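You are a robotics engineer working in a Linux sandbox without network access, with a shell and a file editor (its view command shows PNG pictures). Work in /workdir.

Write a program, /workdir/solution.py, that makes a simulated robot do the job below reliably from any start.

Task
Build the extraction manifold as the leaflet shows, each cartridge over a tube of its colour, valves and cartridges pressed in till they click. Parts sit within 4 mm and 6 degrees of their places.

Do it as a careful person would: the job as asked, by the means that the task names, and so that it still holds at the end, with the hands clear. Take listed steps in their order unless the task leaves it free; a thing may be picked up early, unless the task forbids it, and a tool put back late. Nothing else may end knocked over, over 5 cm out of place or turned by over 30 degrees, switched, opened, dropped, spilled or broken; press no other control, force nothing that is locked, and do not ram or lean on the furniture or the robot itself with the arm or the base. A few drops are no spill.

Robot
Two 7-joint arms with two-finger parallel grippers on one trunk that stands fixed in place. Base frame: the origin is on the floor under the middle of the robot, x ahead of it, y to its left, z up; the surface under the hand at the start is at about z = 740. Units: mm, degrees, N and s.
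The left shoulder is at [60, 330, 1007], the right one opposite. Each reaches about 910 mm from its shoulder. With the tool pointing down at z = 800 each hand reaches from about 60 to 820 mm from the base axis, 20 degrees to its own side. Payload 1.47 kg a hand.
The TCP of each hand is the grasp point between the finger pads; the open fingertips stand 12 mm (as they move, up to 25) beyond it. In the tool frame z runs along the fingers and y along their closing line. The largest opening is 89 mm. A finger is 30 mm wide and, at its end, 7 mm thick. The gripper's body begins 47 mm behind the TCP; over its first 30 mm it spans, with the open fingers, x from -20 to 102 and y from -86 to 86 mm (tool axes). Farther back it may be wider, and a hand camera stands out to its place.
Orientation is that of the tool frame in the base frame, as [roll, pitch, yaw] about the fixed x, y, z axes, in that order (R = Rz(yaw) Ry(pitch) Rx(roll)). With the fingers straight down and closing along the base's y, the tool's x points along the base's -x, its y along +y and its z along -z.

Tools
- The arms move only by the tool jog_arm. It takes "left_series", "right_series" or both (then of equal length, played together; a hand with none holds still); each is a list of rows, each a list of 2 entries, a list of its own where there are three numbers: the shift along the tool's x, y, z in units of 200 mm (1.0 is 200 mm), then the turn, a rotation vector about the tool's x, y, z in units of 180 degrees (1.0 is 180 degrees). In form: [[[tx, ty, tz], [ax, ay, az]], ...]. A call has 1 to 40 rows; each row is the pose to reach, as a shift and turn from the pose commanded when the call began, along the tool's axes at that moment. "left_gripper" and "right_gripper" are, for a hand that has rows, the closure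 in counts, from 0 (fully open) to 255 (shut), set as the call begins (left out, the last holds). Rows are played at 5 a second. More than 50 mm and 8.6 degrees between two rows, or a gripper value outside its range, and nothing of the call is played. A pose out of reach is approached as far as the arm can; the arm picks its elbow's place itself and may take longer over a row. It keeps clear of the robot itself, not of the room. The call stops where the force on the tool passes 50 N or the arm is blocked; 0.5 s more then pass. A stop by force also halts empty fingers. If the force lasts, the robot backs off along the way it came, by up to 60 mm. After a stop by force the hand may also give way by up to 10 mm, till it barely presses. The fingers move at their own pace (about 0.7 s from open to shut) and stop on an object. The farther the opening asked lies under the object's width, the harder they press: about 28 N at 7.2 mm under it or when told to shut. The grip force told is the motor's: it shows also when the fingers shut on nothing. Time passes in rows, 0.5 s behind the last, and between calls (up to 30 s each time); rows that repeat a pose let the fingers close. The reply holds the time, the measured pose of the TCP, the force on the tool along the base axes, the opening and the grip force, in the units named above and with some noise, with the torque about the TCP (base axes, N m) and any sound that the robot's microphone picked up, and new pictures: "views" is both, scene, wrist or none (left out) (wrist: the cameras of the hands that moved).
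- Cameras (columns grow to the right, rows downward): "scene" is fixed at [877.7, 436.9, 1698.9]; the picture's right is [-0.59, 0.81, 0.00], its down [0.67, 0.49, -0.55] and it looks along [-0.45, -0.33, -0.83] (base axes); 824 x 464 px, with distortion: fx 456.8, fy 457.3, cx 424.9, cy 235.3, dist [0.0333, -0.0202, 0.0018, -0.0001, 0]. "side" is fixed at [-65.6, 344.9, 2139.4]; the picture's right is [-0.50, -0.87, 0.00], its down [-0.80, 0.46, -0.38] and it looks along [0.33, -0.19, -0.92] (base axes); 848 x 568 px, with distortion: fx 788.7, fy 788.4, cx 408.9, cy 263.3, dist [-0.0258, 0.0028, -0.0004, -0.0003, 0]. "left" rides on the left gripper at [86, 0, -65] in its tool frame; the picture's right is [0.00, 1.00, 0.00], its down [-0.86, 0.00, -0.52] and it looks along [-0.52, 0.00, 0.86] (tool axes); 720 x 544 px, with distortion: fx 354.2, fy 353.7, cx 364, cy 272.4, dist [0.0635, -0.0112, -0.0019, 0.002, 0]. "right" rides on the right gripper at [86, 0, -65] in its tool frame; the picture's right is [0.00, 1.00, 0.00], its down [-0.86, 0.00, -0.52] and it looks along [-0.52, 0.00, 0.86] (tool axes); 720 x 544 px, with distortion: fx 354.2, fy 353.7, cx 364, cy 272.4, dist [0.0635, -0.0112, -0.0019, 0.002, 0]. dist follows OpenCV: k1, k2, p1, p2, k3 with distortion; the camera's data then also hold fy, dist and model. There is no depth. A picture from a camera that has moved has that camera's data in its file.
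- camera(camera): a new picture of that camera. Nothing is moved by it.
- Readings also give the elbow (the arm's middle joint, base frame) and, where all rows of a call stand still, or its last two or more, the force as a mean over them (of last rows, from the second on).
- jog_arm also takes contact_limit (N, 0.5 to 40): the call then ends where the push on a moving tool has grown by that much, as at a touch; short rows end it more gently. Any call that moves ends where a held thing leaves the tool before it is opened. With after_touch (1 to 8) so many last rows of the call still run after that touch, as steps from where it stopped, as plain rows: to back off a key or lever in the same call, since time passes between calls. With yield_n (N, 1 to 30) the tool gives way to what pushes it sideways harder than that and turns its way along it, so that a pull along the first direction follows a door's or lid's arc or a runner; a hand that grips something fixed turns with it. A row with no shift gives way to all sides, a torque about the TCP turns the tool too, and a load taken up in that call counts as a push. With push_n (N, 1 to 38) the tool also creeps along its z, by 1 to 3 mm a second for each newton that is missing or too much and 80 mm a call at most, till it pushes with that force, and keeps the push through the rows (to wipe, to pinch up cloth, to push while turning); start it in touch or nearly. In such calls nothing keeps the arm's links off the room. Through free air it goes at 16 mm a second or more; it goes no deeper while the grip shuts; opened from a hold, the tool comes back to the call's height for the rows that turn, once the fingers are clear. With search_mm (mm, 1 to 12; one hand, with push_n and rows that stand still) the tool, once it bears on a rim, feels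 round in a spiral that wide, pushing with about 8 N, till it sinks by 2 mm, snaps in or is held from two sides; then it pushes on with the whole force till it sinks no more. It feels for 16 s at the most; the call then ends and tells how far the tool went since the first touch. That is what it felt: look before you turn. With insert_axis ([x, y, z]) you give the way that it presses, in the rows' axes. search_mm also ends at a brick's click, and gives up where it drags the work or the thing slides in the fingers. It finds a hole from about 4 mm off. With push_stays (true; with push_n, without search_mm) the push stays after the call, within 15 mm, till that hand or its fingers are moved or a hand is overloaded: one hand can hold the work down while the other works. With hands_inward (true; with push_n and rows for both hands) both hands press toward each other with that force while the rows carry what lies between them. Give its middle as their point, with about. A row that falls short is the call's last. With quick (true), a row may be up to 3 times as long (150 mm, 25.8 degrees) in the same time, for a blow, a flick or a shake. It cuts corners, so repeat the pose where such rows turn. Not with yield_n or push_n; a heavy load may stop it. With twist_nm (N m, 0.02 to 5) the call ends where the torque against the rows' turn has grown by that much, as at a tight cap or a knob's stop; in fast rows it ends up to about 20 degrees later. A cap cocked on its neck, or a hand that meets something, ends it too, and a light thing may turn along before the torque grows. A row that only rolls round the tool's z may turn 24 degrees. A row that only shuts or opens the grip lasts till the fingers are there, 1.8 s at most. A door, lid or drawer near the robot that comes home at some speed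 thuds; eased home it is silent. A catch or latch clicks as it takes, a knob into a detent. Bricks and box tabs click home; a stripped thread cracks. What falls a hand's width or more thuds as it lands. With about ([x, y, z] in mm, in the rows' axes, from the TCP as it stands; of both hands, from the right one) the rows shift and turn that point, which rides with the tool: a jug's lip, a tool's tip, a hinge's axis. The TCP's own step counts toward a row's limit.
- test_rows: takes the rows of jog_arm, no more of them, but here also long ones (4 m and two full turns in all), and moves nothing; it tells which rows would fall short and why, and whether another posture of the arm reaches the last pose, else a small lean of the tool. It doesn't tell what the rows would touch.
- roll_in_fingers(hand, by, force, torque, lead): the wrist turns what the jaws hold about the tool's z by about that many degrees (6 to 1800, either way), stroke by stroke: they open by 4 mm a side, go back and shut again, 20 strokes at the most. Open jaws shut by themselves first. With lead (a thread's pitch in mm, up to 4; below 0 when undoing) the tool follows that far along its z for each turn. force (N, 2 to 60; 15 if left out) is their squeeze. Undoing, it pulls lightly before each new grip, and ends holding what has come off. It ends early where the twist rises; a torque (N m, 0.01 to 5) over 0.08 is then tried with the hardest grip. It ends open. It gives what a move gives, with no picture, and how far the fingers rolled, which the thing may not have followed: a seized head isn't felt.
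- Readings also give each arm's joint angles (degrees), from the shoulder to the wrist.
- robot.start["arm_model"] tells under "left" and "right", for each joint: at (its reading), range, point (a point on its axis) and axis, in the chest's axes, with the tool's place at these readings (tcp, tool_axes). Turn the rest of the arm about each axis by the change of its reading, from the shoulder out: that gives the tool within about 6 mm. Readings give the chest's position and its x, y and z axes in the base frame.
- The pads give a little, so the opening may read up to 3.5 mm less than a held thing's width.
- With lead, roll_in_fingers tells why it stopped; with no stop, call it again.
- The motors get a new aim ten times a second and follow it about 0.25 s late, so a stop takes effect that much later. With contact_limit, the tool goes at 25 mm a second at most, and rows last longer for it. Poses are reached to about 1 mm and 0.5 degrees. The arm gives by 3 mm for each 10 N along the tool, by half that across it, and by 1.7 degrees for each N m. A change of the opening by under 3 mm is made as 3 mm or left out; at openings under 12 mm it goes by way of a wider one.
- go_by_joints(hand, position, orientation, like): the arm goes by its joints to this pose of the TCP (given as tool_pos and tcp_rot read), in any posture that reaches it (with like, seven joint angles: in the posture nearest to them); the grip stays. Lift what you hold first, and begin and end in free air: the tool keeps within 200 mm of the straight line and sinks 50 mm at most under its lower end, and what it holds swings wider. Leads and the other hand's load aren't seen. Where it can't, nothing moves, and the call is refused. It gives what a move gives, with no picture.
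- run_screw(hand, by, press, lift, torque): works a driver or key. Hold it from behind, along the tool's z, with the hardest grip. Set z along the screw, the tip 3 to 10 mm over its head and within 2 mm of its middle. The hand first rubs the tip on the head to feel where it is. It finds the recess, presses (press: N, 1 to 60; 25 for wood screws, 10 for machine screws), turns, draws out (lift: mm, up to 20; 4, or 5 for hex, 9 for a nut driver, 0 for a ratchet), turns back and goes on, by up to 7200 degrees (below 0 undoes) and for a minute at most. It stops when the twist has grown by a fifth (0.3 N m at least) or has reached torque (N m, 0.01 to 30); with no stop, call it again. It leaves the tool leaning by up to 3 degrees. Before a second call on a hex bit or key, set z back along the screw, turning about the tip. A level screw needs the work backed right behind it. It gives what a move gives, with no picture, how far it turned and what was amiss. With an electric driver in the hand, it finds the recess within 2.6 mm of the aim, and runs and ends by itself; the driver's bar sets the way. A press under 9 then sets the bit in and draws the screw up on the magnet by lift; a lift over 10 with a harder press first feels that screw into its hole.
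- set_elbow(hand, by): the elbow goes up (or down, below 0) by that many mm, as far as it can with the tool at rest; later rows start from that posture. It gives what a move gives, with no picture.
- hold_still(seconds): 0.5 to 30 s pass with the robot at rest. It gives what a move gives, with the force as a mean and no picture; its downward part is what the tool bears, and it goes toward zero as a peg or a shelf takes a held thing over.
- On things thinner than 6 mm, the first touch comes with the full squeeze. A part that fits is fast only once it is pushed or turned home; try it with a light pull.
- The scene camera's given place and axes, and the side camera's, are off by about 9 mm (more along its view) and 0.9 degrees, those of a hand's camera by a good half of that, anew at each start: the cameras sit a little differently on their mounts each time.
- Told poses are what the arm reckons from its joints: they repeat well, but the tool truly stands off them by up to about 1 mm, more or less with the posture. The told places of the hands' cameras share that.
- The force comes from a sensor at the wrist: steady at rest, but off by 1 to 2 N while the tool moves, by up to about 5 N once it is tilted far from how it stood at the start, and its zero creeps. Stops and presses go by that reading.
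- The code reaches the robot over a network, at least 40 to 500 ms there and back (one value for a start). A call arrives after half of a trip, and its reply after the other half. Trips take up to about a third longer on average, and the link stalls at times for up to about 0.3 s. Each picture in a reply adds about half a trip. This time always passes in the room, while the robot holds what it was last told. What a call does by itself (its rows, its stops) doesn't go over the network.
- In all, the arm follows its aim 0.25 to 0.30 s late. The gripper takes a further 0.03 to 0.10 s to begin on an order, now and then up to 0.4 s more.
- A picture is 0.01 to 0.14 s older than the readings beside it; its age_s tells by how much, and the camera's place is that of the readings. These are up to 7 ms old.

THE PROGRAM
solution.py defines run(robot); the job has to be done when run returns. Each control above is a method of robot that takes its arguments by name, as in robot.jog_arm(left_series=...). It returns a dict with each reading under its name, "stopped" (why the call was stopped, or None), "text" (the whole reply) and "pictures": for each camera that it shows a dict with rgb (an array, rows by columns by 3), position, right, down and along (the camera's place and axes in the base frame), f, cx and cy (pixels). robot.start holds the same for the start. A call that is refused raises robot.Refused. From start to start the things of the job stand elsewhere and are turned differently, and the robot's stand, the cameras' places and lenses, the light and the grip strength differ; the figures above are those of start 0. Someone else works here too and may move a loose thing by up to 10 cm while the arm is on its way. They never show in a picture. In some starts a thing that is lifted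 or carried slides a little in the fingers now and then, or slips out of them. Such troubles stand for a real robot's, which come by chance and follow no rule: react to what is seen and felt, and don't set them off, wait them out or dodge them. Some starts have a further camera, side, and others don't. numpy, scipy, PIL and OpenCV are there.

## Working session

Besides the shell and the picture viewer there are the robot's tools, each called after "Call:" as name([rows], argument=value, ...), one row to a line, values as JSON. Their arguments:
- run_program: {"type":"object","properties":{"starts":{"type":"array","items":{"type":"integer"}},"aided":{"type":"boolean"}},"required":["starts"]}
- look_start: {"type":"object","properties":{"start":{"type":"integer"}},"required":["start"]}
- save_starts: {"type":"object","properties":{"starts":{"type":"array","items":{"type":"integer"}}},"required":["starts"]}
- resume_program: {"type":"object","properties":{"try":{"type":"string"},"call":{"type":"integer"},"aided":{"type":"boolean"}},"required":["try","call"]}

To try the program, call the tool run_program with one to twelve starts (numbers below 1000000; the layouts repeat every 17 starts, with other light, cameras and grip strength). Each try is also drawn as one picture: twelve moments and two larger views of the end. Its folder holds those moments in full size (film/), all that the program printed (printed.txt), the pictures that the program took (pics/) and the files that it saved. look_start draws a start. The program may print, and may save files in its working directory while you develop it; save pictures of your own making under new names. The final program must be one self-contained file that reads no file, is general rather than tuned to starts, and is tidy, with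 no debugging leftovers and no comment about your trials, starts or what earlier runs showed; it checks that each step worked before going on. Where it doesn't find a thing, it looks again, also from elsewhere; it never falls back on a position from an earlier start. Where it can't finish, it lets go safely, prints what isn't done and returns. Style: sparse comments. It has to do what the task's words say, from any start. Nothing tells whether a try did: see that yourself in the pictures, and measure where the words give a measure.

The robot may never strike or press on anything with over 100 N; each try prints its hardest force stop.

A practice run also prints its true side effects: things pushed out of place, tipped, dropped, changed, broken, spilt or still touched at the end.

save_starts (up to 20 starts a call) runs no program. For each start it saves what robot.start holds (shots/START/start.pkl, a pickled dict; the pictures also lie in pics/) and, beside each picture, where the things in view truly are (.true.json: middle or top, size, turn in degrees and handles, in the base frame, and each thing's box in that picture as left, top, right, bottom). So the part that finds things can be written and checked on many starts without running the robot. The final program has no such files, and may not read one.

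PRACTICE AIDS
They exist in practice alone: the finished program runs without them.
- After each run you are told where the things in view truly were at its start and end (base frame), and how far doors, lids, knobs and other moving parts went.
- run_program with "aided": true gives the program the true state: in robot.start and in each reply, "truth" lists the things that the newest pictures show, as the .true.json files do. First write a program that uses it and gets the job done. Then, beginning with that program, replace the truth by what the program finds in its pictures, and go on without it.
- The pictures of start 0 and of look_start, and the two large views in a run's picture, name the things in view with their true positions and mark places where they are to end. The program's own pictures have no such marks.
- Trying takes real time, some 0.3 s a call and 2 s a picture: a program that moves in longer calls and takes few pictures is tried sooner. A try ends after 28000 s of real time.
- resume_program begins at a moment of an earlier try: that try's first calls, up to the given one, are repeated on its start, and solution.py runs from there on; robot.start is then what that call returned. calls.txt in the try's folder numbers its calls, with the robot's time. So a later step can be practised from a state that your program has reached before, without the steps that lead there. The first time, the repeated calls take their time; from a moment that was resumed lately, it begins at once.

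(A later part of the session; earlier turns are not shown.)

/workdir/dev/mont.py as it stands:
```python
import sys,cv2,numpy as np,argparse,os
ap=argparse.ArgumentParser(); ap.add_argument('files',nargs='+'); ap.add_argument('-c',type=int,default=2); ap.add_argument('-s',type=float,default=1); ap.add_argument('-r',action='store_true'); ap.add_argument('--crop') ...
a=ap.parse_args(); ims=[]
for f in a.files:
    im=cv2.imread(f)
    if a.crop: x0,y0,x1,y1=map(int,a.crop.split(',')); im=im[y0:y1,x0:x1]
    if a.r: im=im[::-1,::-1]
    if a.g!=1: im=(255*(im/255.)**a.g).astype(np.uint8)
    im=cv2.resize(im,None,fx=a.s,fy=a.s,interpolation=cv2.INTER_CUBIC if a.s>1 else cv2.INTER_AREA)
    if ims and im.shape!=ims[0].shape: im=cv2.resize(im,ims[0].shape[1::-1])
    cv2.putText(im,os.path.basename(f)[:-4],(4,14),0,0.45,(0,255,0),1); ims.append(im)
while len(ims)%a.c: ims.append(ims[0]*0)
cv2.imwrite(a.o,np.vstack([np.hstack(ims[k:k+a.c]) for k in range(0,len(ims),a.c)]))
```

View /workdir/tmp/m.png

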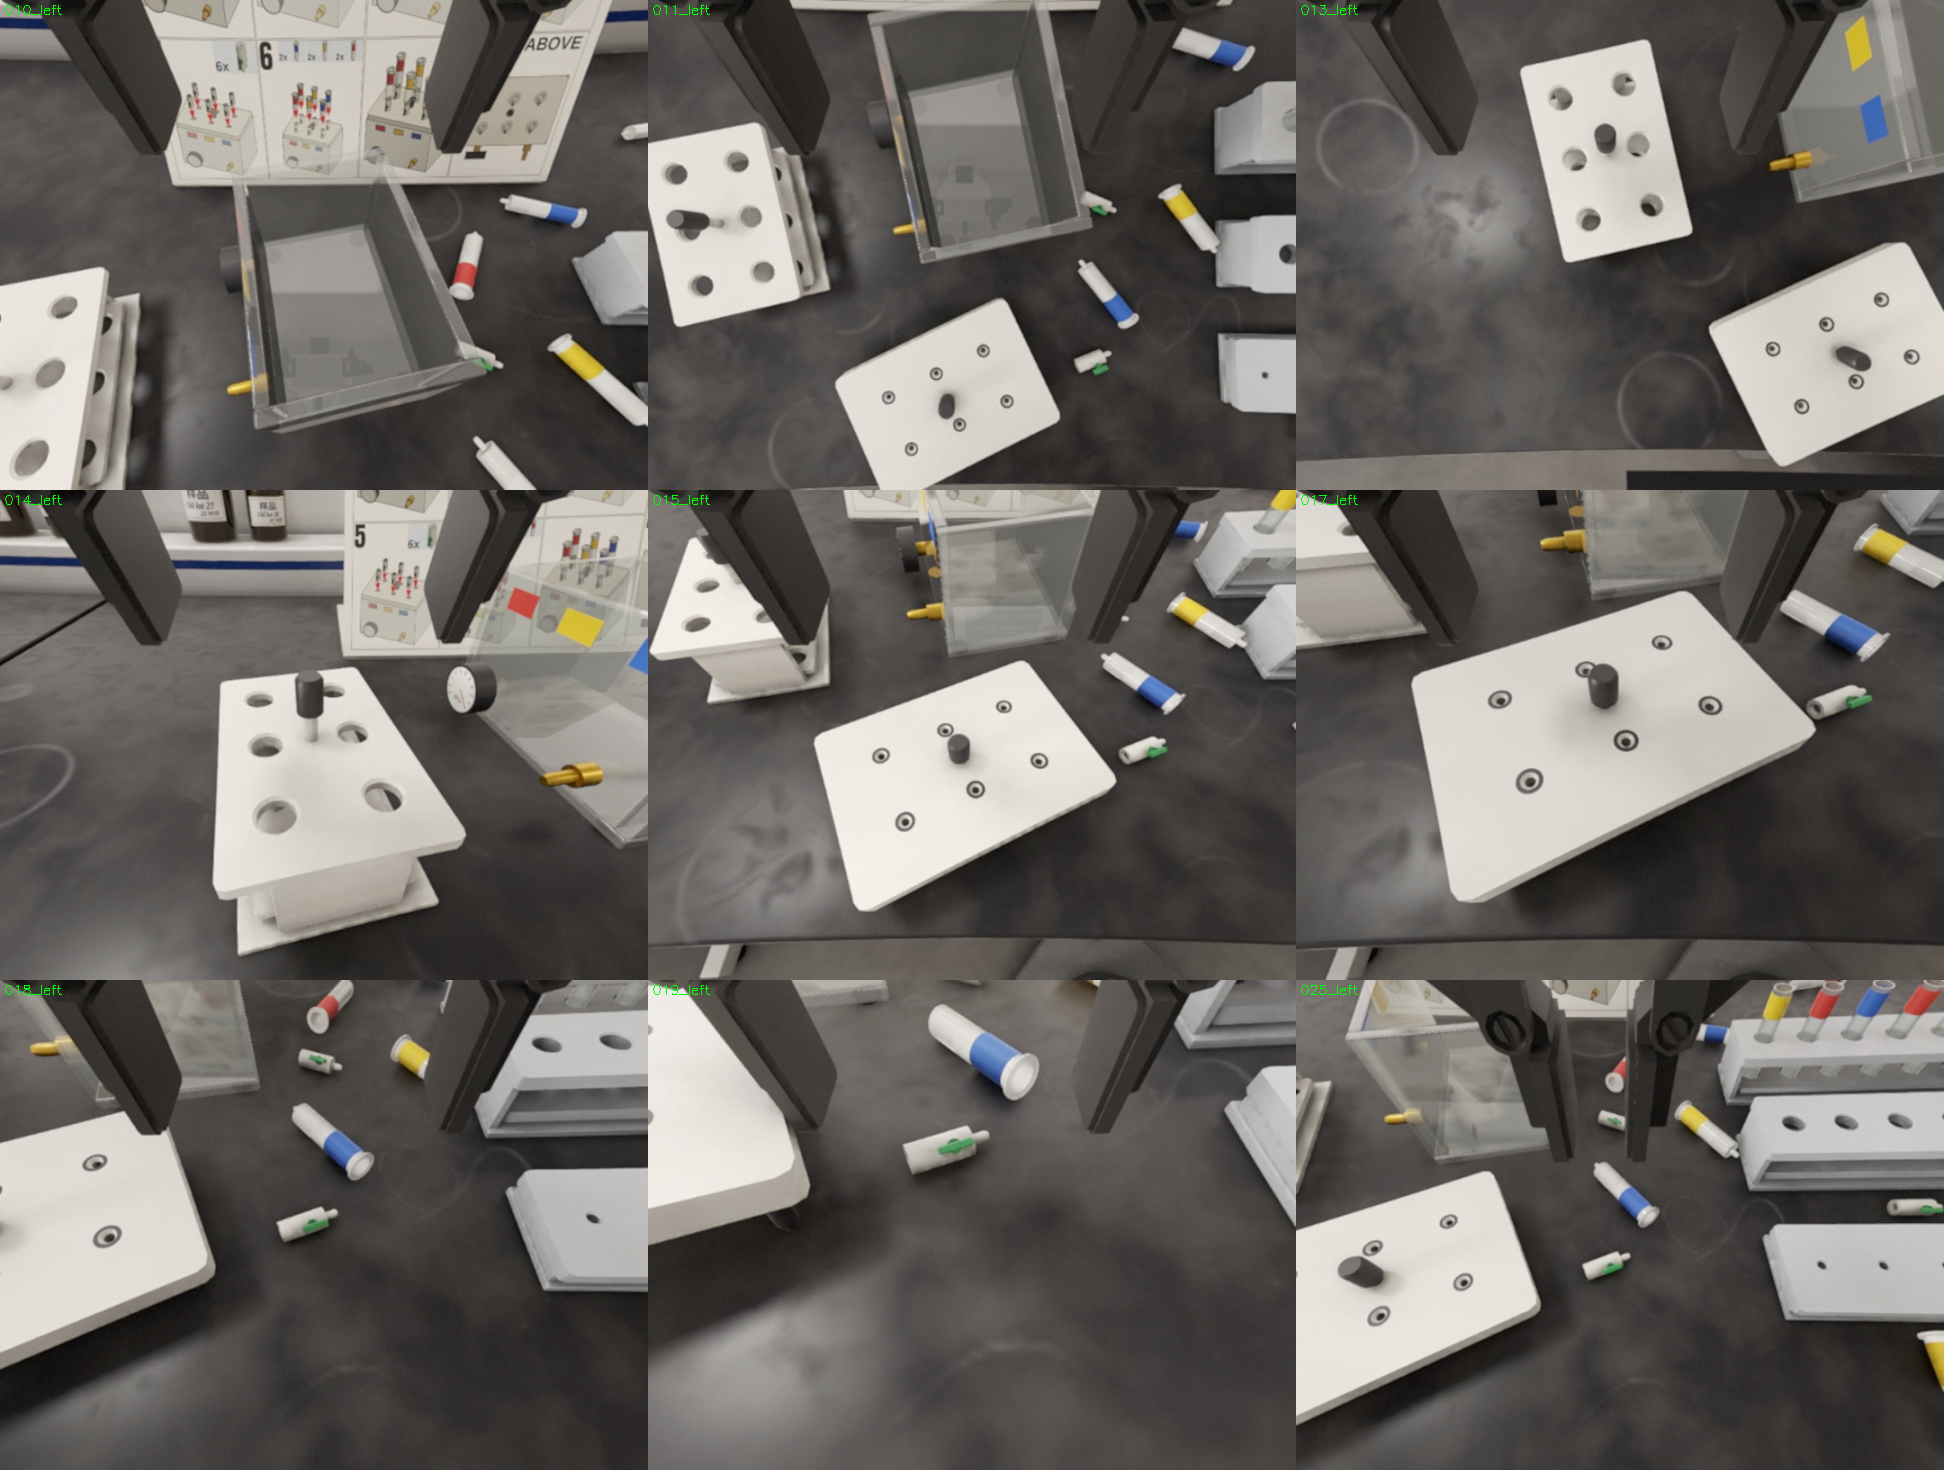

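```bash
cd /workdir
cat > dev/base0.py <<'EOF'
import numpy as np, cv2, pickle, json, os, time
from scipy.spatial.transform import Rotation as Rot
np.set_printoptions(precision=2, suppress=True, linewidth=200)
def rot(ax, deg): return Rot.from_euler(ax, deg, degrees=True).as_matrix()
def down(yaw=0, lean=0):
    return rot('z', yaw) @ rot('y', -lean) @ np.diag([-1., 1, -1])
def frame(z, x):
    z = np.array(z, float); z /= np.linalg.norm(z); x = np.array(x, float); x -= z * (x @ z); x /= np.linalg.norm(x)
    return np.c_[x, np.cross(z, x), z]
class Arm:
    def __init__(s, robot, side):
        s.r, s.side = robot, side
        s.take(robot.start)
    def take(s, o):
        s.last = o
        s.p = np.array(o[s.side + '_tool_pos'], float)
        s.R = Rot.from_euler('xyz', o[s.side + '_tcp_rot'], degrees=True).as_matrix()
        return o
    def say(s, tag=''):
        o = s.last; k = s.side
        extra = [l for l in o['text'].split('\n') if not l.startswith(('left_', 'right_', 'chest', 'time', 'left joints', 'right joints'))]
        print(tag, 't', o['time'], k[0], s.p, o[k + '_tcp_rot'], 'F', o[k + '_ft_force'], 'w', o[k + '_width'], o[k + '_grip_force'], o['stopped'], extra)
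    def move(s, p=None, R=None, grip=None, step=40, hold=0, w=None, **kw):
        p = s.p if p is None else np.array(p, float)
        R = s.R if R is None else R
        if w is not None: grip = int(np.clip(round((89.5 - w) / 0.353), 0, 255))
        d = s.R.T @ (p - s.p); rv = Rot.from_matrix(s.R.T @ R).as_rotvec(degrees=True)
        n = int(max(1, np.ceil(np.linalg.norm(d) / step), np.ceil(np.linalg.norm(rv) / 8)))
        rows = [[list(d * k / n / 200), list(rv * k / n / 180)] for k in range(1, n + 1)]
        rows += [rows[-1]] * hold
        a = {s.side + '_series': rows}
        if grip is not None: a[s.side + '_gripper'] = grip
        o = s.take(s.r.jog_arm(**a, **kw))
        if o['stopped'] or np.linalg.norm(s.p - p) > 3: s.say('!! want %s' % p)
        return o
    def fine(s, p, R, **kw):
        s.move(p, R, **kw); return s.move(p, R)
    def view(s, target, dist, R):
        along = R @ np.array([-0.517, 0, 0.856])
        s.move(np.array(target) - along * dist - R @ np.array([86, 0, -65.]), R, hold=1)
    def snap(s, name):
        o = s.take(s.r.camera(camera=s.side))
        pic = dict(o['pictures'][s.side]); pic['p'] = s.p; pic['R'] = s.R; pic['w'] = o[s.side + '_width']
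        pic['reply'] = {k: v for k, v in o.items() if k != 'pictures'}
        cv2.imwrite(name + '.png', pic.pop('rgb')[..., ::-1]); pickle.dump(pic, open(name + '.pkl', 'wb'))
        return o
EOF
cat dev/base0.py > solution.py; cat >> solution.py <<'EOF'
def run(robot):
    t0 = time.time(); print(os.getcwd())
    L = Arm(robot, 'left'); R = Arm(robot, 'right')
    k = 0
    for tgt in ([319, 297, 780], [531, 285, 850], [472, 479, 800]):
        seq = [(0, -30, 250), (0, 0, 260), (70, 0, 260), (140, 0, 260), (180, -30, 250), (210, 0, 260), (280, 0, 260)]
        if k == 7: seq = seq[::-1]
        for yaw, lean, d in seq:
            L.view(tgt, d + (20 if tgt[2] < 820 else 0), down(yaw, lean)); L.snap('L%02d' % k); k += 1
            L.say(); print(L.last['left_joint angles'])
    print('real', time.time() - t0)
    L.move([350, 450, 1000], down(180))
    k = 0
    for yaw, lean, d in [(0, -30, 280), (0, 0, 300), (70, 0, 280), (140, 0, 280), (180, -30, 280), (210, 0, 280), (280, 0, 280)]:
        R.view([420, -90, 770], d, down(yaw, lean)); R.snap('R%02d' % k); k += 1
        R.say(); print(R.last['right_joint angles'])
    print('real', time.time() - t0)
    R.move([400, -400, 900], down(180))
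    for w in (89, 40, 24, 12, 0):
        R.fine([400, -400, 772], down(180), w=w, hold=2); R.say('above')
        R.move([400, -400, 745], down(180), step=1, contact_limit=3); R.say('touch %d' % w)
    print('real', time.time() - t0)
    R.move([400, -400, 1000], down(90), w=12)
    a = np.array([0, -1, -1]) / 2 ** .5; b = np.array([0, 1, -1]) / 2 ** .5
    H = np.array([400, -50, 980.])
    RR = frame(b, a); RL = frame(a, -b)
    R.fine(H - 18 * b, RR); R.say('R hand'); print(R.last['right_joint angles'])
    L.move([400, 200, 1050], down(90), w=24)
    L.fine(H - a * 90, RL); L.say('L hand'); print(L.last['left_joint angles']); L.snap('H0'); R.snap('H1')
    for d in (60, 50, 46, 43, 41, 39):
        L.move(H - a * d, RL, contact_limit=3); L.say('gap %d %.1f' % (d, (H - L.p) @ a))
    L.snap('H2'); R.snap('H3')
    L.move(H - a * 90, RL)
    L.move(H - a * 60, RL @ rot('z', -90), w=89); L.snap('H4')
    L.move(H - a * 70 - b * 40, RL @ rot('z', -90)); L.snap('H5')
    L.view(H - b * 70, 260, frame([-1, -0.55, -0.3], [0, 1, 0.5])); L.snap('H6')
    R.move(R=RR @ rot('z', -90)); L.snap('H7')
    R.move(w=30, hold=3); L.snap('H8')
    print('real', time.time() - t0)
EOF
```

```text
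(no output)
```

Call:
run_program(starts=[0], aided=true)

```text
start 0: the program crashed; ended at 2 s after 2 calls; force stops 0; side effects: none; picture: runs/003_start0/film.png
truly, at the start (base frame, mm): manifold tank middle [531.0, 285.0, 796.0], turned -168.0 degrees; collection rack middle [472.0, 479.0, 788.0], turned -167.0 degrees; manifold lid middle [319.0, 297.0, 770.0], turned 115.0 degrees; red collection tube middle [555.0, -110.0, 787.0], turned 90.0 degrees; yellow collection tube middle [555.0, 10.0, 787.0], turned 90.0 degrees; blue collection tube middle [555.0, -190.0, 787.0], turned 90.0 degrees; red collection tube middle [555.0, -30.0, 787.0], turned 90.0 degrees; yellow collection tube middle [555.0, -150.0, 787.0], turned 90.0 degrees; blue collection tube middle [555.0, -70.0, 787.0], turned 90.0 degrees; slip valve middle [502.0, -168.0, 748.0], turned -95.0 degrees; slip valve middle [340.0, 156.0, 748.0], turned 22.0 degrees; slip valve middle [389.0, -88.0, 748.0], turned 0.0 degrees; slip valve middle [266.0, -121.0, 748.0], turned 54.0 degrees; slip valve middle [492.0, 150.0, 748.0], turned -24.0 degrees; slip valve middle [438.0, -270.0, 748.0], turned -109.0 degrees; red sorbent cartridge middle [581.0, 137.0, 749.0], turned -25.0 degrees
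truly, at the end (base frame, mm): manifold tank middle [531.0, 285.0, 796.0], turned -168.0 degrees; collection rack middle [472.0, 479.0, 788.0], turned -167.0 degrees; manifold lid middle [319.0, 297.0, 770.0], turned 115.0 degrees; red collection tube middle [555.0, -110.0, 787.0], turned 90.0 degrees; yellow collection tube middle [555.0, 10.0, 787.0], turned 90.0 degrees; blue collection tube middle [555.0, -190.0, 787.0], turned 90.0 degrees; red collection tube middle [555.0, -30.0, 787.0], turned 90.0 degrees; yellow collection tube middle [555.0, -150.0, 787.0], turned 90.0 degrees; blue collection tube middle [555.0, -70.0, 787.0], turned 90.0 degrees; slip valve middle [502.0, -168.0, 748.0], turned -95.0 degrees; slip valve middle [340.0, 156.0, 748.0], turned 22.0 degrees; slip valve middle [389.0, -88.0, 748.0], turned 0.0 degrees; slip valve middle [266.0, -121.0, 748.0], turned 54.0 degrees; slip valve middle [492.0, 150.0, 748.0], turned -24.0 degrees; slip valve middle [438.0, -270.0, 748.0], turned -109.0 degrees; red sorbent cartridge middle [581.0, 137.0, 749.0], turned -25.0 degrees
/workdir/runs/003_start0
Traceback (most recent call last):
  File "solution.py", line 55, in run
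    L.view(tgt, d + (20 if tgt[2] < 820 else 0), down(yaw, lean)); L.snap('L%02d' % k); k += 1
                                                                   ~~~~~~^^^^^^^^^^^^^
  File "solution.py", line 42, in snap
    o = s.take(s.r.camera(camera=s.side))
  File "solution.py", line 16, in take
    s.p = np.array(o[s.side + '_tool_pos'], float)
                   ~^^^^^^^^^^^^^^^^^^^^^^
KeyError: 'left_tool_pos'
```

```bash
cd /workdir; D=$(ls -d runs/* | tail -1); echo $D; cut -c1-330 $D/printed.txt
```

```text
runs/003_start0
/workdir/runs/003_start0
Traceback (most recent call last):
  File "solution.py", line 55, in run
    L.view(tgt, d + (20 if tgt[2] < 820 else 0), down(yaw, lean)); L.snap('L%02d' % k); k += 1
                                                                   ~~~~~~^^^^^^^^^^^^^
  File "solution.py", line 42, in snap
    o = s.take(s.r.camera(camera=s.side))
  File "solution.py", line 16, in take
    s.p = np.array(o[s.side + '_tool_pos'], float)
                   ~^^^^^^^^^^^^^^^^^^^^^^
KeyError: 'left_tool_pos'
```

```bash
cd /workdir; sed -i "s/o = s.take(s.r.camera(camera=s.side))/o = s.move(views='wrist')/" dev/base0.py solution.py
```

```text
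(no output)
```

Call:
run_program(starts=[0], aided=true)

```text
start 0: the program ran to its end; ended at 178 s after 100 calls; force stops 0; side effects: none; picture: runs/004_start0/film.png
truly, at the start (base frame, mm): manifold tank middle [531.0, 285.0, 796.0], turned -168.0 degrees; collection rack middle [472.0, 479.0, 788.0], turned -167.0 degrees; manifold lid middle [319.0, 297.0, 770.0], turned 115.0 degrees; red collection tube middle [555.0, -110.0, 787.0], turned 90.0 degrees; yellow collection tube middle [555.0, 10.0, 787.0], turned 90.0 degrees; blue collection tube middle [555.0, -190.0, 787.0], turned 90.0 degrees; red collection tube middle [555.0, -30.0, 787.0], turned 90.0 degrees; yellow collection tube middle [555.0, -150.0, 787.0], turned 90.0 degrees; blue collection tube middle [555.0, -70.0, 787.0], turned 90.0 degrees; slip valve middle [502.0, -168.0, 748.0], turned -95.0 degrees; slip valve middle [340.0, 156.0, 748.0], turned 22.0 degrees; slip valve middle [389.0, -88.0, 748.0], turned 0.0 degrees; slip valve middle [266.0, -121.0, 748.0], turned 54.0 degrees; slip valve middle [492.0, 150.0, 748.0], turned -24.0 degrees; slip valve middle [438.0, -270.0, 748.0], turned -109.0 degrees; red sorbent cartridge middle [581.0, 137.0, 749.0], turned -25.0 degrees
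truly, at the end (base frame, mm): manifold tank middle [531.0, 285.0, 796.0], turned -168.0 degrees; collection rack middle [472.0, 479.0, 788.0], turned -167.0 degrees; manifold lid middle [319.0, 297.0, 770.0], turned 115.0 degrees; red collection tube middle [555.0, -110.0, 787.0], turned 90.0 degrees; yellow collection tube middle [555.0, 10.0, 787.0], turned 90.0 degrees; blue collection tube middle [555.0, -190.0, 787.0], turned 90.0 degrees; red collection tube middle [555.0, -30.0, 787.0], turned 90.0 degrees; yellow collection tube middle [555.0, -150.0, 787.0], turned 90.0 degrees; blue collection tube middle [555.0, -70.0, 787.0], turned 90.0 degrees; slip valve middle [502.0, -168.0, 748.0], turned -95.0 degrees; slip valve middle [340.0, 156.0, 748.0], turned 22.0 degrees; slip valve middle [389.0, -88.0, 748.0], turned 0.0 degrees; slip valve middle [266.0, -121.0, 748.0], turned 54.0 degrees; slip valve middle [492.0, 150.0, 748.0], turned -24.0 degrees; slip valve middle [438.0, -270.0, 748.0], turned -109.0 degrees; red sorbent cartridge middle [581.0, 137.0, 749.0], turned -25.0 degrees
right hand): the force on the tool changed by as much as was asked; the commanded pose now lies on the row's line, as far along as the tool got ["stopped in row 11 (right hand): the force on the tool changed by as much as was asked; the commanded pose now lies on the row's line, as far along as the tool got"]
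above t 130.2 r [ 400.1 -399.7  772.4] [180.0, -0.5, 0.2] F [0.2, -0.1, -0.2] w 0.0 22.4 None []
!! want [ 400. -400.  745.] t 133.0 r [ 400.1 -399.9  764.5] [-180.0, -0.2, 0.0] F [0.1, 0.1, 0.3] w 0.0 23.1 stopped in row 10 (right hand): the force on the tool changed by as much as was asked; the commanded pose now lies on the row's line, as far along as the tool got ["stopped in row 10 (right hand): the force on the tool changed by as much as was asked; the commanded pose now lies on the row's line, as far along as the tool got"]
touch 0 t 133.0 r [ 400.1 -399.9  764.5] [-180.0, -0.2, 0.0] F [0.1, 0.1, 0.3] w 0.0 23.1 stopped in row 10 (right hand): the force on the tool changed by as much as was asked; the commanded pose now lies on the row's line, as far along as the tool got ["stopped in row 10 (right hand): the force on the tool changed by as much as was asked; the commanded pose now lies on the row's line, as far along as the tool got"]
real 91.71526646614075
R hand t 140.0 r [400.3 -62.9 992.6] [-179.8, 45.0, -89.8] F [0.5, -0.3, 0.0] w 12.0 0.1 None []
[107.7, -80.6, -71.9, 142.1, -53.7, 51.0, 156.5]
L hand t 146.1 l [ 400.3   12.9 1044.6] [-179.9, -45.3, -90.0] F [0.3, 1.4, -2.2] w 24.1 0.0 None []
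[-75.5, 49.9, 115.8, 138.0, -16.2, 36.1, -41.8]
gap 60 60.0 t 150.3 l [ 399.8   -7.5 1022.3] [-179.4, -44.9, -90.4] F [0.3, 1.7, -2.0] w 24.1 0.0 None []
gap 50 50.5 t 151.5 l [ 400.3  -13.9 1015.3] [179.7, -44.8, -89.7] F [0.5, 1.5, -2.1] w 24.1 0.1 None []
gap 46 45.6 t 152.5 l [ 399.7  -17.8 1012.3] [-179.9, -45.2, -90.0] F [0.1, 1.4, -2.1] w 24.1 0.1 None []
gap 43 42.6 t 153.5 l [ 400.2  -20.  1010.2] [-179.9, -45.2, -90.0] F [0.4, 1.4, -2.1] w 24.1 0.0 None []
gap 41 41.3 t 154.5 l [ 399.2  -20.8 1009.2] [179.7, -44.8, -89.7] F [0.2, 1.2, -1.6] w 24.1 0.0 None []
gap 39 39.3 t 155.4 l [ 400.2  -22.7 1008.3] [-180.0, -45.0, -90.3] F [-0.1, 2.8, -0.8] w 24.1 0.1 None []
!! want [ 507.84   10.91 1087.39] t 169.7 l [ 479.8    1.8 1078.9] [-124.6, 9.5, 104.3] F [-0.8, 0.0, 1.0] w 88.8 0.1 None ['left hand out of reach, approached as far as the arm can: row 17 (row 17: the arm is stretched; short by 4.0 mm and 4.0 degrees)']
real 125.7246618270874
```

```bash
cd /workdir; D=$(ls -d runs/* | tail -1); echo $D; cut -c1-330 $D/printed.txt
```

```text
runs/004_start0
/workdir/runs/004_start0
 t 2.7 l [355.2 296.6 950.7] [-179.9, -29.9, 179.9] F [0.1, -0.5, 1.8] w 88.8 0.1 None []
[89.2, -34.1, -73.6, 125.4, -19.4, 95.1, -149.7]
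 t 5.6 l [260.4 297.3 954.6] [-180.0, -0.1, 180.0] F [0.2, -0.3, 0.4] w 88.8 0.0 None []
[55.6, -71.6, -32.9, 159.6, -30.9, 89.0, -135.4]
 t 9.5 l [298.9 241.7 954.8] [179.8, 0.2, -110.1] F [0.4, 0.2, 0.5] w 88.8 0.0 None []
[45.4, -47.6, -21.0, 155.0, -16.3, 71.7, -73.9]
 t 13.4 l [364.1 259.5 954.6] [179.8, -0.1, -39.8] F [0.2, -0.2, 0.1] w 88.8 0.0 None []
[28.0, -31.7, -13.5, 147.3, -7.5, 63.9, -20.0]
 t 17.1 l [282.4 297.2 950.7] [-179.7, -30.1, -0.4] F [0.2, 1.0, -1.7] w 88.8 0.0 None []
[33.4, -98.9, -15.5, 180.9, -32.5, 73.0, 34.7]
 t 20.4 l [369.8 326.8 954.7] [179.7, 0.0, 30.3] F [0.3, -0.2, -0.2] w 88.8 0.0 None []
[37.4, -37.5, -32.3, 147.1, -20.5, 67.0, 49.3]
 t 24.3 l [308.6 354.7 954.6] [179.9, -0.2, 99.6] F [0.5, 0.0, -0.1] w 88.8 0.1 None []
[14.6, -48.2, -16.9, 156.1, -13.5, 71.3, 107.1]
 t 27.6 l [ 523.   333.6 1006.4] [-179.7, 0.0, 100.1] F [0.3, 0.2, 0.7] w 88.8 0.1 None []
[21.7, -2.5, -21.8, 112.9, -0.9, 69.7, 100.4]
 t 31.5 l [ 573.4  309.5 1008. ] [179.9, 0.1, 30.3] F [-0.1, 0.1, 0.2] w 88.8 0.0 None []
[19.9, 7.5, -18.9, 101.5, 2.7, 71.4, 30.6]
 t 34.8 l [ 493.8  285.7 1001.3] [-179.9, -30.1, -0.1] F [0.2, 0.9, -1.8] w 88.8 0.1 None []
[23.0, -27.5, -16.1, 147.9, -21.7, 30.3, 22.6]
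 t 38.3 l [ 567.9  253.9 1006.9] [180.0, 0.0, -40.1] F [0.1, 0.2, 0.1] w 88.8 0.0 None []
[36.0, 8.1, -29.4, 101.7, 4.2, 71.2, -34.6]
 t 42.2 l [ 514.5  239.3 1008.3] [-179.7, 0.0, -109.8] F [0.6, 0.0, 0.5] w 88.8 0.1 None []
[35.9, -3.1, -24.1, 113.4, -1.3, 69.1, -97.5]
 t 46.1 l [ 482.7  284.9 1007.6] [179.9, -0.1, -180.0] F [0.6, 0.0, 0.5] w 88.8 0.1 None []
[40.8, -11.7, -32.1, 120.6, -6.6, 69.5, -168.4]
 t 49.3 l [ 568.5  284.8 1000.6] [-180.0, -30.1, 179.8] F [0.0, -0.8, 1.6] w 88.8 0.0 None []
[2.5, 37.4, 2.7, 58.1, 0.9, 114.5, -175.0]
 t 52.6 l [507.6 479.2 970. ] [-179.9, -29.9, -180.0] F [0.0, -1.0, 1.5] w 88.8 0.0 None []
[-54.7, 38.4, 58.9, 80.1, -30.4, 109.4, -175.5]
 t 55.6 l [413.4 478.8 975.1] [-179.7, -0.3, -179.9] F [0.5, 0.1, 0.1] w 88.8 0.2 None []
[-125.1, 44.8, 117.8, 129.7, -39.2, 78.7, -169.0]
 t 59.5 l [452.2 423.3 974.3] [180.0, 0.6, -110.3] F [0.4, 0.6, 0.4] w 88.8 0.0 None []
[-129.3, 25.6, 123.5, 128.6, -23.6, 67.7, -104.0]
 t 63.4 l [517.  442.2 974.7] [179.7, -0.4, -40.0] F [-0.1, -0.1, -0.1] w 88.8 0.1 None []
[-131.0, 0.1, 117.0, 115.7, 0.5, 64.4, -54.2]
 t 67.1 l [434.5 477.7 971. ] [-179.8, -29.8, 0.0] F [0.4, 0.8, -1.9] w 88.8 0.0 None []
[-162.0, 40.8, 135.1, 154.1, -29.6, 31.7, -4.0]
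 t 70.4 l [523.4 509.1 974.6] [179.8, -0.2, 30.1] F [0.0, -0.3, 0.0] w 88.8 0.1 None []
[-142.9, -9.4, 118.3, 110.0, 9.3, 65.6, 2.0]
 t 74.3 l [461.7 537.  974.8] [-179.6, -0.3, 99.9] F [0.5, -0.2, 0.0] w 88.8 0.2 None []
[-142.8, 7.4, 118.1, 119.2, -7.7, 64.7, 78.7]
real 54.33147597312927
 t 80.6 r [456.7 -90.3 950.6] [-180.0, -30.0, -179.9] F [0.4, -0.3, 0.1] w 88.8 0.1 None []
[50.0, 25.2, -31.8, 89.6, 21.7, 98.1, -165.3]
 t 83.5 r [351.  -89.5 962.5] [-179.8, 0.0, 179.8] F [0.3, -0.2, -0.1] w 88.8 0.0 None []
[66.6, -19.0, -24.8, 135.2, -9.0, 62.7, -132.5]
 t 87.4 r [ 399.4 -145.3  943.8] [179.9, 0.4, -110.0] F [0.1, -0.1, 0.1] w 88.8 0.1 None []
[118.8, -65.8, -66.7, 130.8, -56.8, 89.9, -175.3]
!! want [ 465.01 -127.77  944.68] t 88.9 r [ 412.8 -141.2  944.4] [179.9, 0.2, -95.8] F [0.4, 0.0, 0.2] w 88.8 0.0 None ['right hand out of reach, approached as far as the arm can: row 3 (row 3: joint 2, 7 at its end (1 is at the shoulder); short by 9.0 mm and 9.0 degrees)']
 t 89.9 r [ 412.7 -141.1  944.4] [180.0, 0.0, -95.7] F [0.3, -0.1, 0.0] w 88.8 0.0 None []
[154.5, -115.5, -41.9, 124.5, -87.6, 142.9, -175.5]
!! want [383.55 -90.   950.66] t 91.1 r [ 411.9 -141.9  944.2] [180.0, 0.0, -95.8] F [0.3, -0.1, 0.1] w 88.8 0.1 None ['right hand out of reach, approached as far as the arm can: row 1 (row 1: joint 2, 7 at its end (1 is at the shoulder); short by 4.0 mm and 7.0 degrees)']
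 t 92.0 r [ 411.9 -141.9  944.2] [180.0, 0.0, -95.8] F [0.3, -0.1, 0.1] w 88.8 0.1 None []
[154.4, -115.6, -41.9, 124.7, -87.4, 143.0, -175.4]
!! want [470.89 -60.62 944.68] t 93.2 r [ 410.2 -141.6  944.3] [179.3, 0.0, -95.8] F [0.3, -0.1, 0.2] w 88.8 0.1 None ['right hand out of reach, approached as far as the arm can: row 1 (row 1: joint 2, 7 at its end (1 is at the shoulder); short by 7.0 mm and 8.0 degrees)']
 t 94.1 r [ 410.2 -141.7  944.2] [179.3, 0.0, -95.8] F [0.4, -0.2, 0.0] w 88.8 0.1 None []
[154.5, -115.6, -41.8, 124.3, -86.8, 143.0, -175.0]
 t 100.4 r [409.5 -31.9 945.1] [179.8, -0.1, 100.5] F [0.5, -0.4, 0.0] w 88.8 0.0 None []
[150.1, -80.7, -67.5, 115.0, -71.7, 105.8, -11.0]
real 73.91525721549988
above t 106.9 r [ 400.5 -400.4  772.1] [179.9, -0.1, -0.2] F [0.4, -0.1, 0.1] w 88.8 0.0 None []
!! want [ 400. -400.  745.] t 112.4 r [ 399.9 -400.   752.3] [179.8, 0.0, 0.4] F [0.4, 0.0, 0.5] w 88.8 0.2 stopped in row 24 (right hand): the force on the tool changed by as much as was asked; the commanded pose now lies on the row's line, as far along as the tool got ["stopped in row 24 (right hand): the force on the tool cha
touch 89 t 112.4 r [ 399.9 -400.   752.3] [179.8, 0.0, 0.4] F [0.4, 0.0, 0.5] w 88.8 0.2 stopped in row 24 (right hand): the force on the tool changed by as much as was asked; the commanded pose now lies on the row's line, as far along as the tool got ["stopped in row 24 (right hand): the force on the tool changed by as much as 
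above t 114.8 r [ 400.1 -398.9  772. ] [179.7, -0.2, -0.2] F [0.4, 0.2, 0.0] w 40.4 0.0 None []
!! want [ 400. -400.  745.] t 117.7 r [ 399.9 -400.   764. ] [179.7, -0.2, -0.3] F [0.2, 0.0, 0.3] w 40.4 0.1 stopped in row 11 (right hand): the force on the tool changed by as much as was asked; the commanded pose now lies on the row's line, as far along as the tool got ["stopped in row 11 (right hand): the force on the tool c
touch 40 t 117.7 r [ 399.9 -400.   764. ] [179.7, -0.2, -0.3] F [0.2, 0.0, 0.3] w 40.4 0.1 stopped in row 11 (right hand): the force on the tool changed by as much as was asked; the commanded pose now lies on the row's line, as far along as the tool got ["stopped in row 11 (right hand): the force on the tool changed by as much a
above t 120.0 r [ 399.5 -400.1  772.3] [-179.9, 0.1, 0.2] F [0.3, -0.1, -0.1] w 24.4 0.0 None []
!! want [ 400. -400.  745.] t 122.7 r [ 399.4 -399.8  765.3] [-179.9, 0.2, -0.3] F [0.2, -0.2, 0.2] w 24.4 0.0 stopped in row 9 (right hand): the force on the tool changed by as much as was asked; the commanded pose now lies on the row's line, as far along as the tool got ["stopped in row 9 (right hand): the force on the tool ch
touch 24 t 122.7 r [ 399.4 -399.8  765.3] [-179.9, 0.2, -0.3] F [0.2, -0.2, 0.2] w 24.4 0.0 stopped in row 9 (right hand): the force on the tool changed by as much as was asked; the commanded pose now lies on the row's line, as far along as the tool got ["stopped in row 9 (right hand): the force on the tool changed by as much as
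above t 125.0 r [ 399.8 -400.   772.7] [-179.9, 0.2, 0.2] F [0.2, -0.1, -0.2] w 12.3 0.0 None []
!! want [ 400. -400.  745.] t 127.8 r [ 400.  -399.8  765.3] [-179.9, 0.1, 0.2] F [0.2, -0.1, 0.4] w 12.3 0.0 stopped in row 11 (right hand): the force on the tool changed by as much as was asked; the commanded pose now lies on the row's line, as far along as the tool got ["stopped in row 11 (right hand): the force on the tool c
touch 12 t 127.8 r [ 400.  -399.8  765.3] [-179.9, 0.1, 0.2] F [0.2, -0.1, 0.4] w 12.3 0.0 stopped in row 11 (right hand): the force on the tool changed by as much as was asked; the commanded pose now lies on the row's line, as far along as the tool got ["stopped in row 11 (right hand): the force on the tool changed by as much a
above t 130.2 r [ 400.1 -399.7  772.4] [180.0, -0.5, 0.2] F [0.2, -0.1, -0.2] w 0.0 22.4 None []
!! want [ 400. -400.  745.] t 133.0 r [ 400.1 -399.9  764.5] [-180.0, -0.2, 0.0] F [0.1, 0.1, 0.3] w 0.0 23.1 stopped in row 10 (right hand): the force on the tool changed by as much as was asked; the commanded pose now lies on the row's line, as far along as the tool got ["stopped in row 10 (right hand): the force on the tool c
touch 0 t 133.0 r [ 400.1 -399.9  764.5] [-180.0, -0.2, 0.0] F [0.1, 0.1, 0.3] w 0.0 23.1 stopped in row 10 (right hand): the force on the tool changed by as much as was asked; the commanded pose now lies on the row's line, as far along as the tool got ["stopped in row 10 (right hand): the force on the tool changed by as much as
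real 91.71526646614075
R hand t 140.0 r [400.3 -62.9 992.6] [-179.8, 45.0, -89.8] F [0.5, -0.3, 0.0] w 12.0 0.1 None []
[107.7, -80.6, -71.9, 142.1, -53.7, 51.0, 156.5]
L hand t 146.1 l [ 400.3   12.9 1044.6] [-179.9, -45.3, -90.0] F [0.3, 1.4, -2.2] w 24.1 0.0 None []
[-75.5, 49.9, 115.8, 138.0, -16.2, 36.1, -41.8]
gap 60 60.0 t 150.3 l [ 399.8   -7.5 1022.3] [-179.4, -44.9, -90.4] F [0.3, 1.7, -2.0] w 24.1 0.0 None []
gap 50 50.5 t 151.5 l [ 400.3  -13.9 1015.3] [179.7, -44.8, -89.7] F [0.5, 1.5, -2.1] w 24.1 0.1 None []
gap 46 45.6 t 152.5 l [ 399.7  -17.8 1012.3] [-179.9, -45.2, -90.0] F [0.1, 1.4, -2.1] w 24.1 0.1 None []
gap 43 42.6 t 153.5 l [ 400.2  -20.  1010.2] [-179.9, -45.2, -90.0] F [0.4, 1.4, -2.1] w 24.1 0.0 None []
gap 41 41.3 t 154.5 l [ 399.2  -20.8 1009.2] [179.7, -44.8, -89.7] F [0.2, 1.2, -1.6] w 24.1 0.0 None []
gap 39 39.3 t 155.4 l [ 400.2  -22.7 1008.3] [-180.0, -45.0, -90.3] F [-0.1, 2.8, -0.8] w 24.1 0.1 None []
!! want [ 507.84   10.91 1087.39] t 169.7 l [ 479.8    1.8 1078.9] [-124.6, 9.5, 104.3] F [-0.8, 0.0, 1.0] w 88.8 0.1 None ['left hand out of reach, approached as far as the arm can: row 17 (row 17: the arm is stretched; short by 4.0 mm and 4.0 degrees)']
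real 125.7246618270874
```

```bash
cd /workdir
P=runs/004_start0; python3 dev/mont.py -r -c 3 -s 0.8 -g 0.6 $P/H[0-8].png
```

```text
(no output)
```

View /workdir/tmp/m.png

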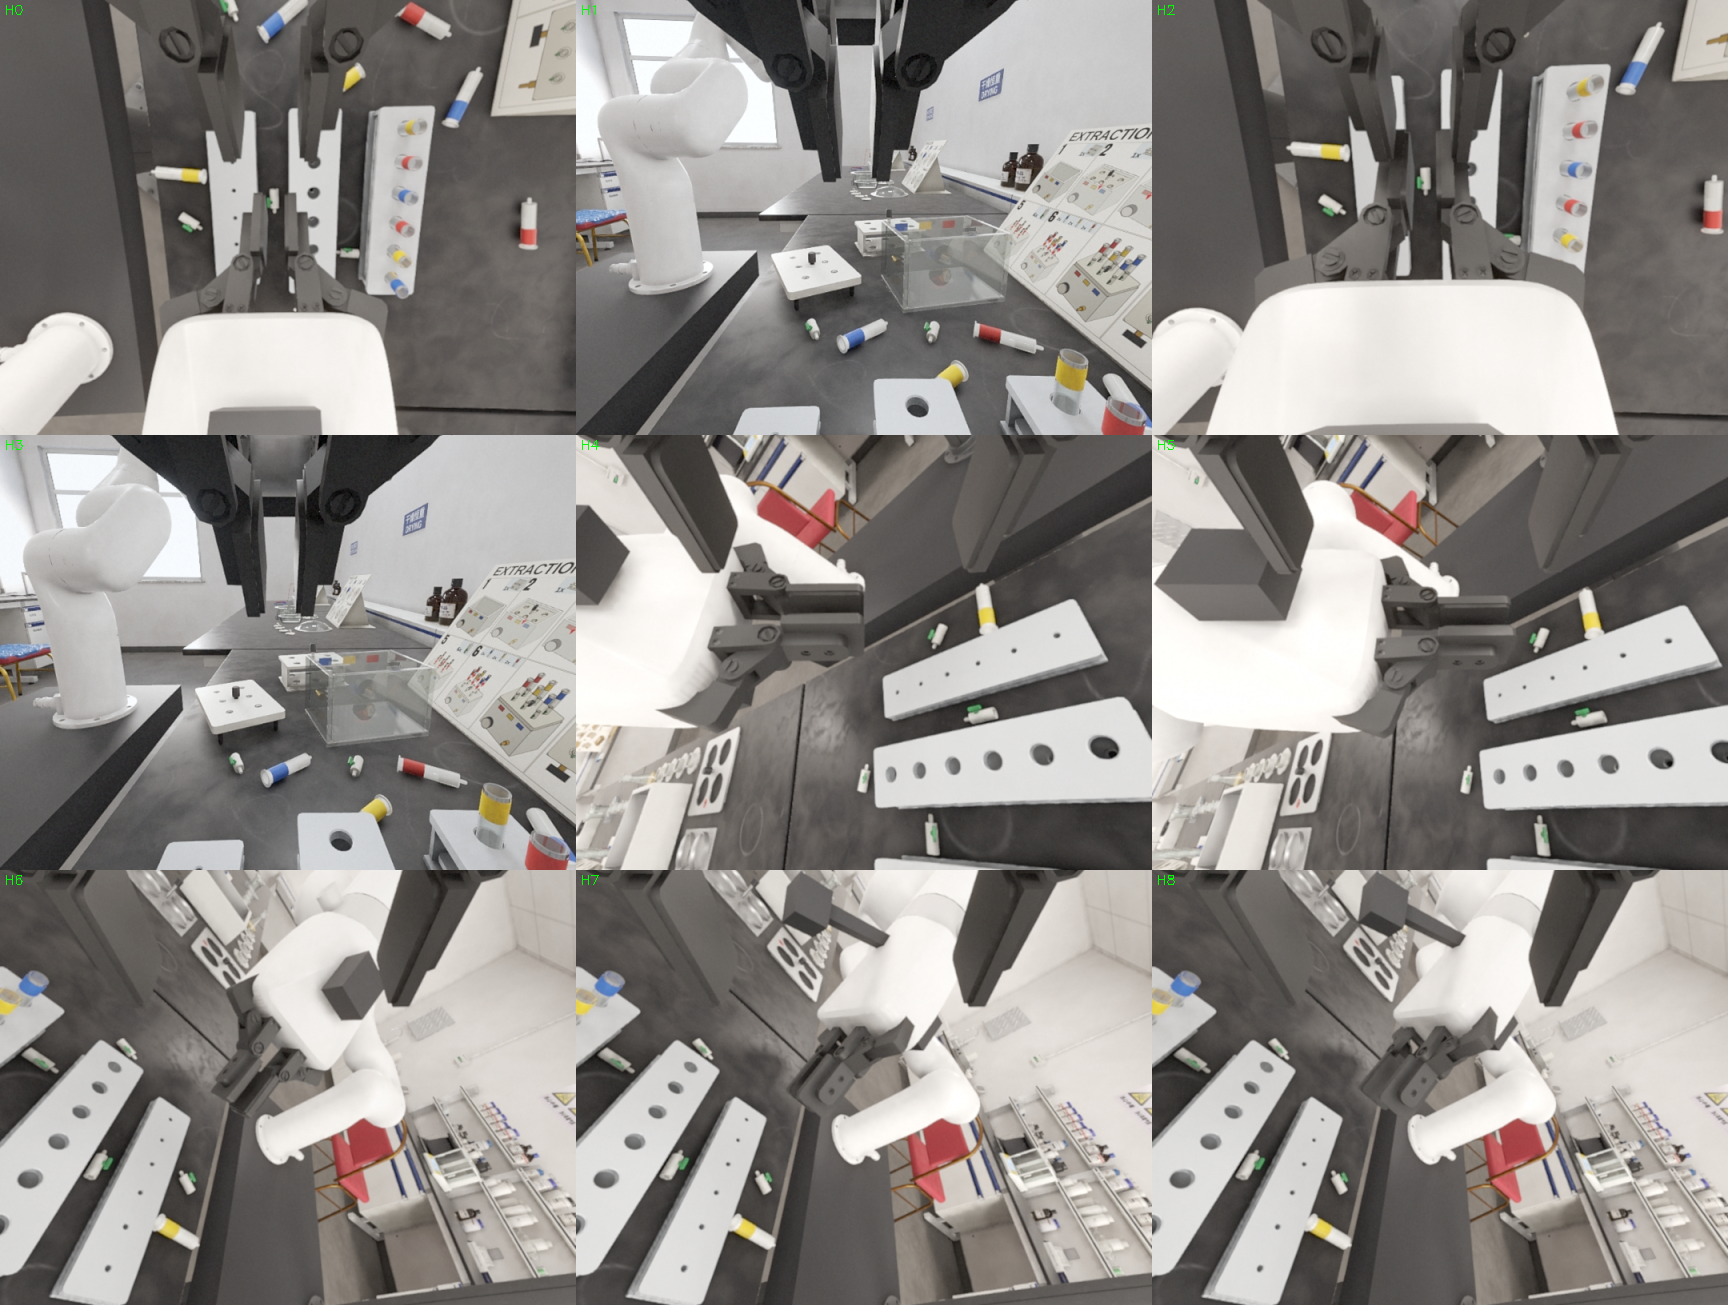

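```bash
cd /workdir; cat > dev/off.py <<'EOF'
import numpy as np, cv2, pickle, json, glob
from scipy.spatial.transform import Rotation as Rot
from scipy.optimize import least_squares
from scipy import ndimage as ndi
np.set_printoptions(precision=2, suppress=True, linewidth=200)
class V:
    def __init__(s, name):
        try: d = pickle.load(open(name + '.pkl', 'rb'))
        except FileNotFoundError: d = json.load(open(name + '.json'))
        s.d = d; s.K = np.array([[d['f'], 0, d['cx']], [0, d['fy'], d['cy']], [0, 0, 1]])
        s.im = cv2.undistort(cv2.imread(name + '.png'), s.K, np.array(d['dist']))
        s.c0 = np.array(d['position']); s.R0 = Rot.from_matrix(np.c_[d['right'], d['down'], d['along']]).as_matrix(); s.fix(np.zeros(6))
        s.g = s.im.astype(np.float32).mean(2)
    def fix(s, x):
        s.c = s.c0 + s.R0 @ x[:3]; s.R = s.R0 @ Rot.from_rotvec(x[3:6], degrees=True).as_matrix(); return s
    def pr(s, P):
        q = (np.asarray(P, float) - s.c) @ s.R @ s.K.T; return q[..., :2] / q[..., 2:]
    def ray(s, uv):
        uv = np.asarray(uv, float); return np.concatenate([uv, np.ones(uv.shape[:-1] + (1,))], -1) @ np.linalg.inv(s.K).T @ s.R.T
    def onz(s, uv, z):
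        r = s.ray(uv); return s.c + r * ((z - s.c[2]) / r[..., 2:])
    def ortho(s, o, ex, ey, hx, hy, k=4, grid=10):
        X, Y = np.meshgrid(np.arange(-hx * k, hx * k + 1) / k, np.arange(-hy * k, hy * k + 1) / k)
        uv = s.pr(np.array(o) + X[..., None] * np.array(ex) + Y[..., None] * np.array(ey)).astype(np.float32)
        im = cv2.remap(s.im, uv[..., 0], uv[..., 1], cv2.INTER_CUBIC); im = (255 * (im / 255.) ** .7).astype(np.uint8)
        if grid:
            m = (np.abs(X % grid) < 1e-6) & (np.abs(Y % (grid / 5)) < 1e-6) | (np.abs(Y % grid) < 1e-6) & (np.abs(X % (grid / 5)) < 1e-6)
            im[m] = (0, 255, 255); im[((X == 0) | (Y == 0))&((X*k+Y*k)%2==0)] = (255, 0, 255)
        return im
def tri(vs, uvs):
    A = np.zeros((3, 3)); b = np.zeros(3)
    for v, uv in zip(vs, uvs):
        r = v.ray(uv); r /= np.linalg.norm(r); M = np.eye(3) - np.outer(r, r); A += M; b += M @ v.c
    return np.linalg.solve(A, b)
def rz(a): return Rot.from_euler('z', a, degrees=True).as_matrix()
EOF
cat > dev/cal1.py <<'EOF'
import sys; sys.path.insert(0,'dev')
from off import *
vs=[V('runs/004_start0/L%02d'%k) for k in range(21)]
def blobs(v):
    g=cv2.GaussianBlur(v.g,(0,0),0.7); bg=cv2.morphologyEx(g,cv2.MORPH_CLOSE,np.ones((41,41)))
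    m=ndi.binary_fill_holes((g<0.75*bg)&(bg>140)); n,l,st,c=cv2.connectedComponentsWithStats(m.astype(np.uint8))
    return np.array([c[i] for i in range(1,n) if 30<st[i,4]<900 and st[i,4]>0.7*st[i,2]*st[i,3]]).reshape(-1,2)
P=np.array([[x,y,0] for x in(-45,0,45) for y in (-22,22)])@rz(115).T+[319,297,778]
obs=[]
for i,v in enumerate(vs):
    b=blobs(v)
    for j,p in enumerate(P):
        if len(b):
            d=np.linalg.norm(b-v.pr(p),axis=1)
            if d.min()<18: obs.append((i,j,b[d.argmin()]))
print(len(obs))
for sel in (range(21),range(7),[0,1,2,3],[1,3,5]):
  for off in (0,):
    ob=[o for o in obs if o[0] in sel]
    def f(x):
        for v in vs: v.fix(x[:6])
        Q=x[6:].reshape(-1,3)
        return np.concatenate([vs[i].pr(Q[j])-uv-off for i,j,uv in ob]+[x[:3]/20,x[3:6]/2])
    r=least_squares(f,np.r_[np.zeros(6),P.ravel()],loss='soft_l1',f_scale=.5)
    Q=r.x[6:].reshape(-1,3)
    print(r.x[:6],'rms',np.sqrt(np.mean(r.fun**2)),np.median(abs(r.fun)),Q.mean(0))
    if len(sel)==21:
        print(((Q-Q.mean(0))@rz(115)).T); np.save('tmp/calL.npy',r.x[:6])
        e=r.fun[:-6].reshape(-1,2)
        for i in range(21):
            k=[n for n,o in enumerate(ob) if o[0]==i]
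            if k: print(i,len(k),np.median(e[k],0),end='; ')
        print()
v=vs[0]; print(v.d['R'].T@(v.c0-v.d['p'])); np.set_printoptions(precision=4);print(v.d['R'].T@v.R0)
print(np.mean([v.d['R'].T@(v.c0-v.d['p']) for v in vs],0),np.std([v.d['R'].T@(v.c0-v.d['p']) for v in vs],0))
EOF
python3 dev/cal1.py
```

```text
83
[-5.62 -6.93 -3.9   0.16  0.05  0.36] rms 1.6359263954225998 0.12648753529919077 [318.62 297.48 777.93]
[[-46.04 -46.12   0.07  -0.05  46.07  46.06]
 [-24.06  23.94 -23.92  23.86 -23.93  24.1 ]
 [  0.08   0.06   0.02  -0.25   0.11  -0.01]]
0 6 [-0.01  0.11]; 1 5 [ 0.21 -0.23]; 2 6 [-0.   -0.08]; 3 6 [-0.05 -0.08]; 4 6 [-0.1   0.12]; 5 6 [ 0.09 -0.51]; 6 6 [-0.13  0.19]; 7 4 [-0.03 -0.01]; 8 5 [0.18 0.08]; 9 4 [ 0.07 -0.24]; 10 5 [-0.03  0.1 ]; 11 5 [0.14 0.01]; 13 4 [ 0.16 -0.13]; 14 4 [-0.07  0.01]; 17 3 [-0.11  0.17]; 18 2 [-0.34  0.02]; 19 3 [0.18 0.52]; 20 3 [0.11 0.19]; 
[-5.56 -7.28 -1.95  0.06  0.05  0.45] rms 1.3026532351655484 0.08837013596368593 [318.61 297.45 778.34]
[-5.99 -6.54  0.3   0.19  0.14  0.26] rms 0.08743135422727566 0.039098276567358425 [318.65 297.38 778.52]
[-4.83 -0.62  0.11 -0.04 -0.05  0.09] rms 1.6944469405935931 0.10148683067600928 [318.69 297.32 791.52]
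[ 87.14   0.11 -65.48]
[[-0.0005 -0.8555 -0.5179]
 [ 1.     -0.0011  0.0008]
 [-0.0012 -0.5179  0.8555]]
[ 86.4779  -0.0044 -65.801 ] [0.3378 0.2614 0.1906]
```

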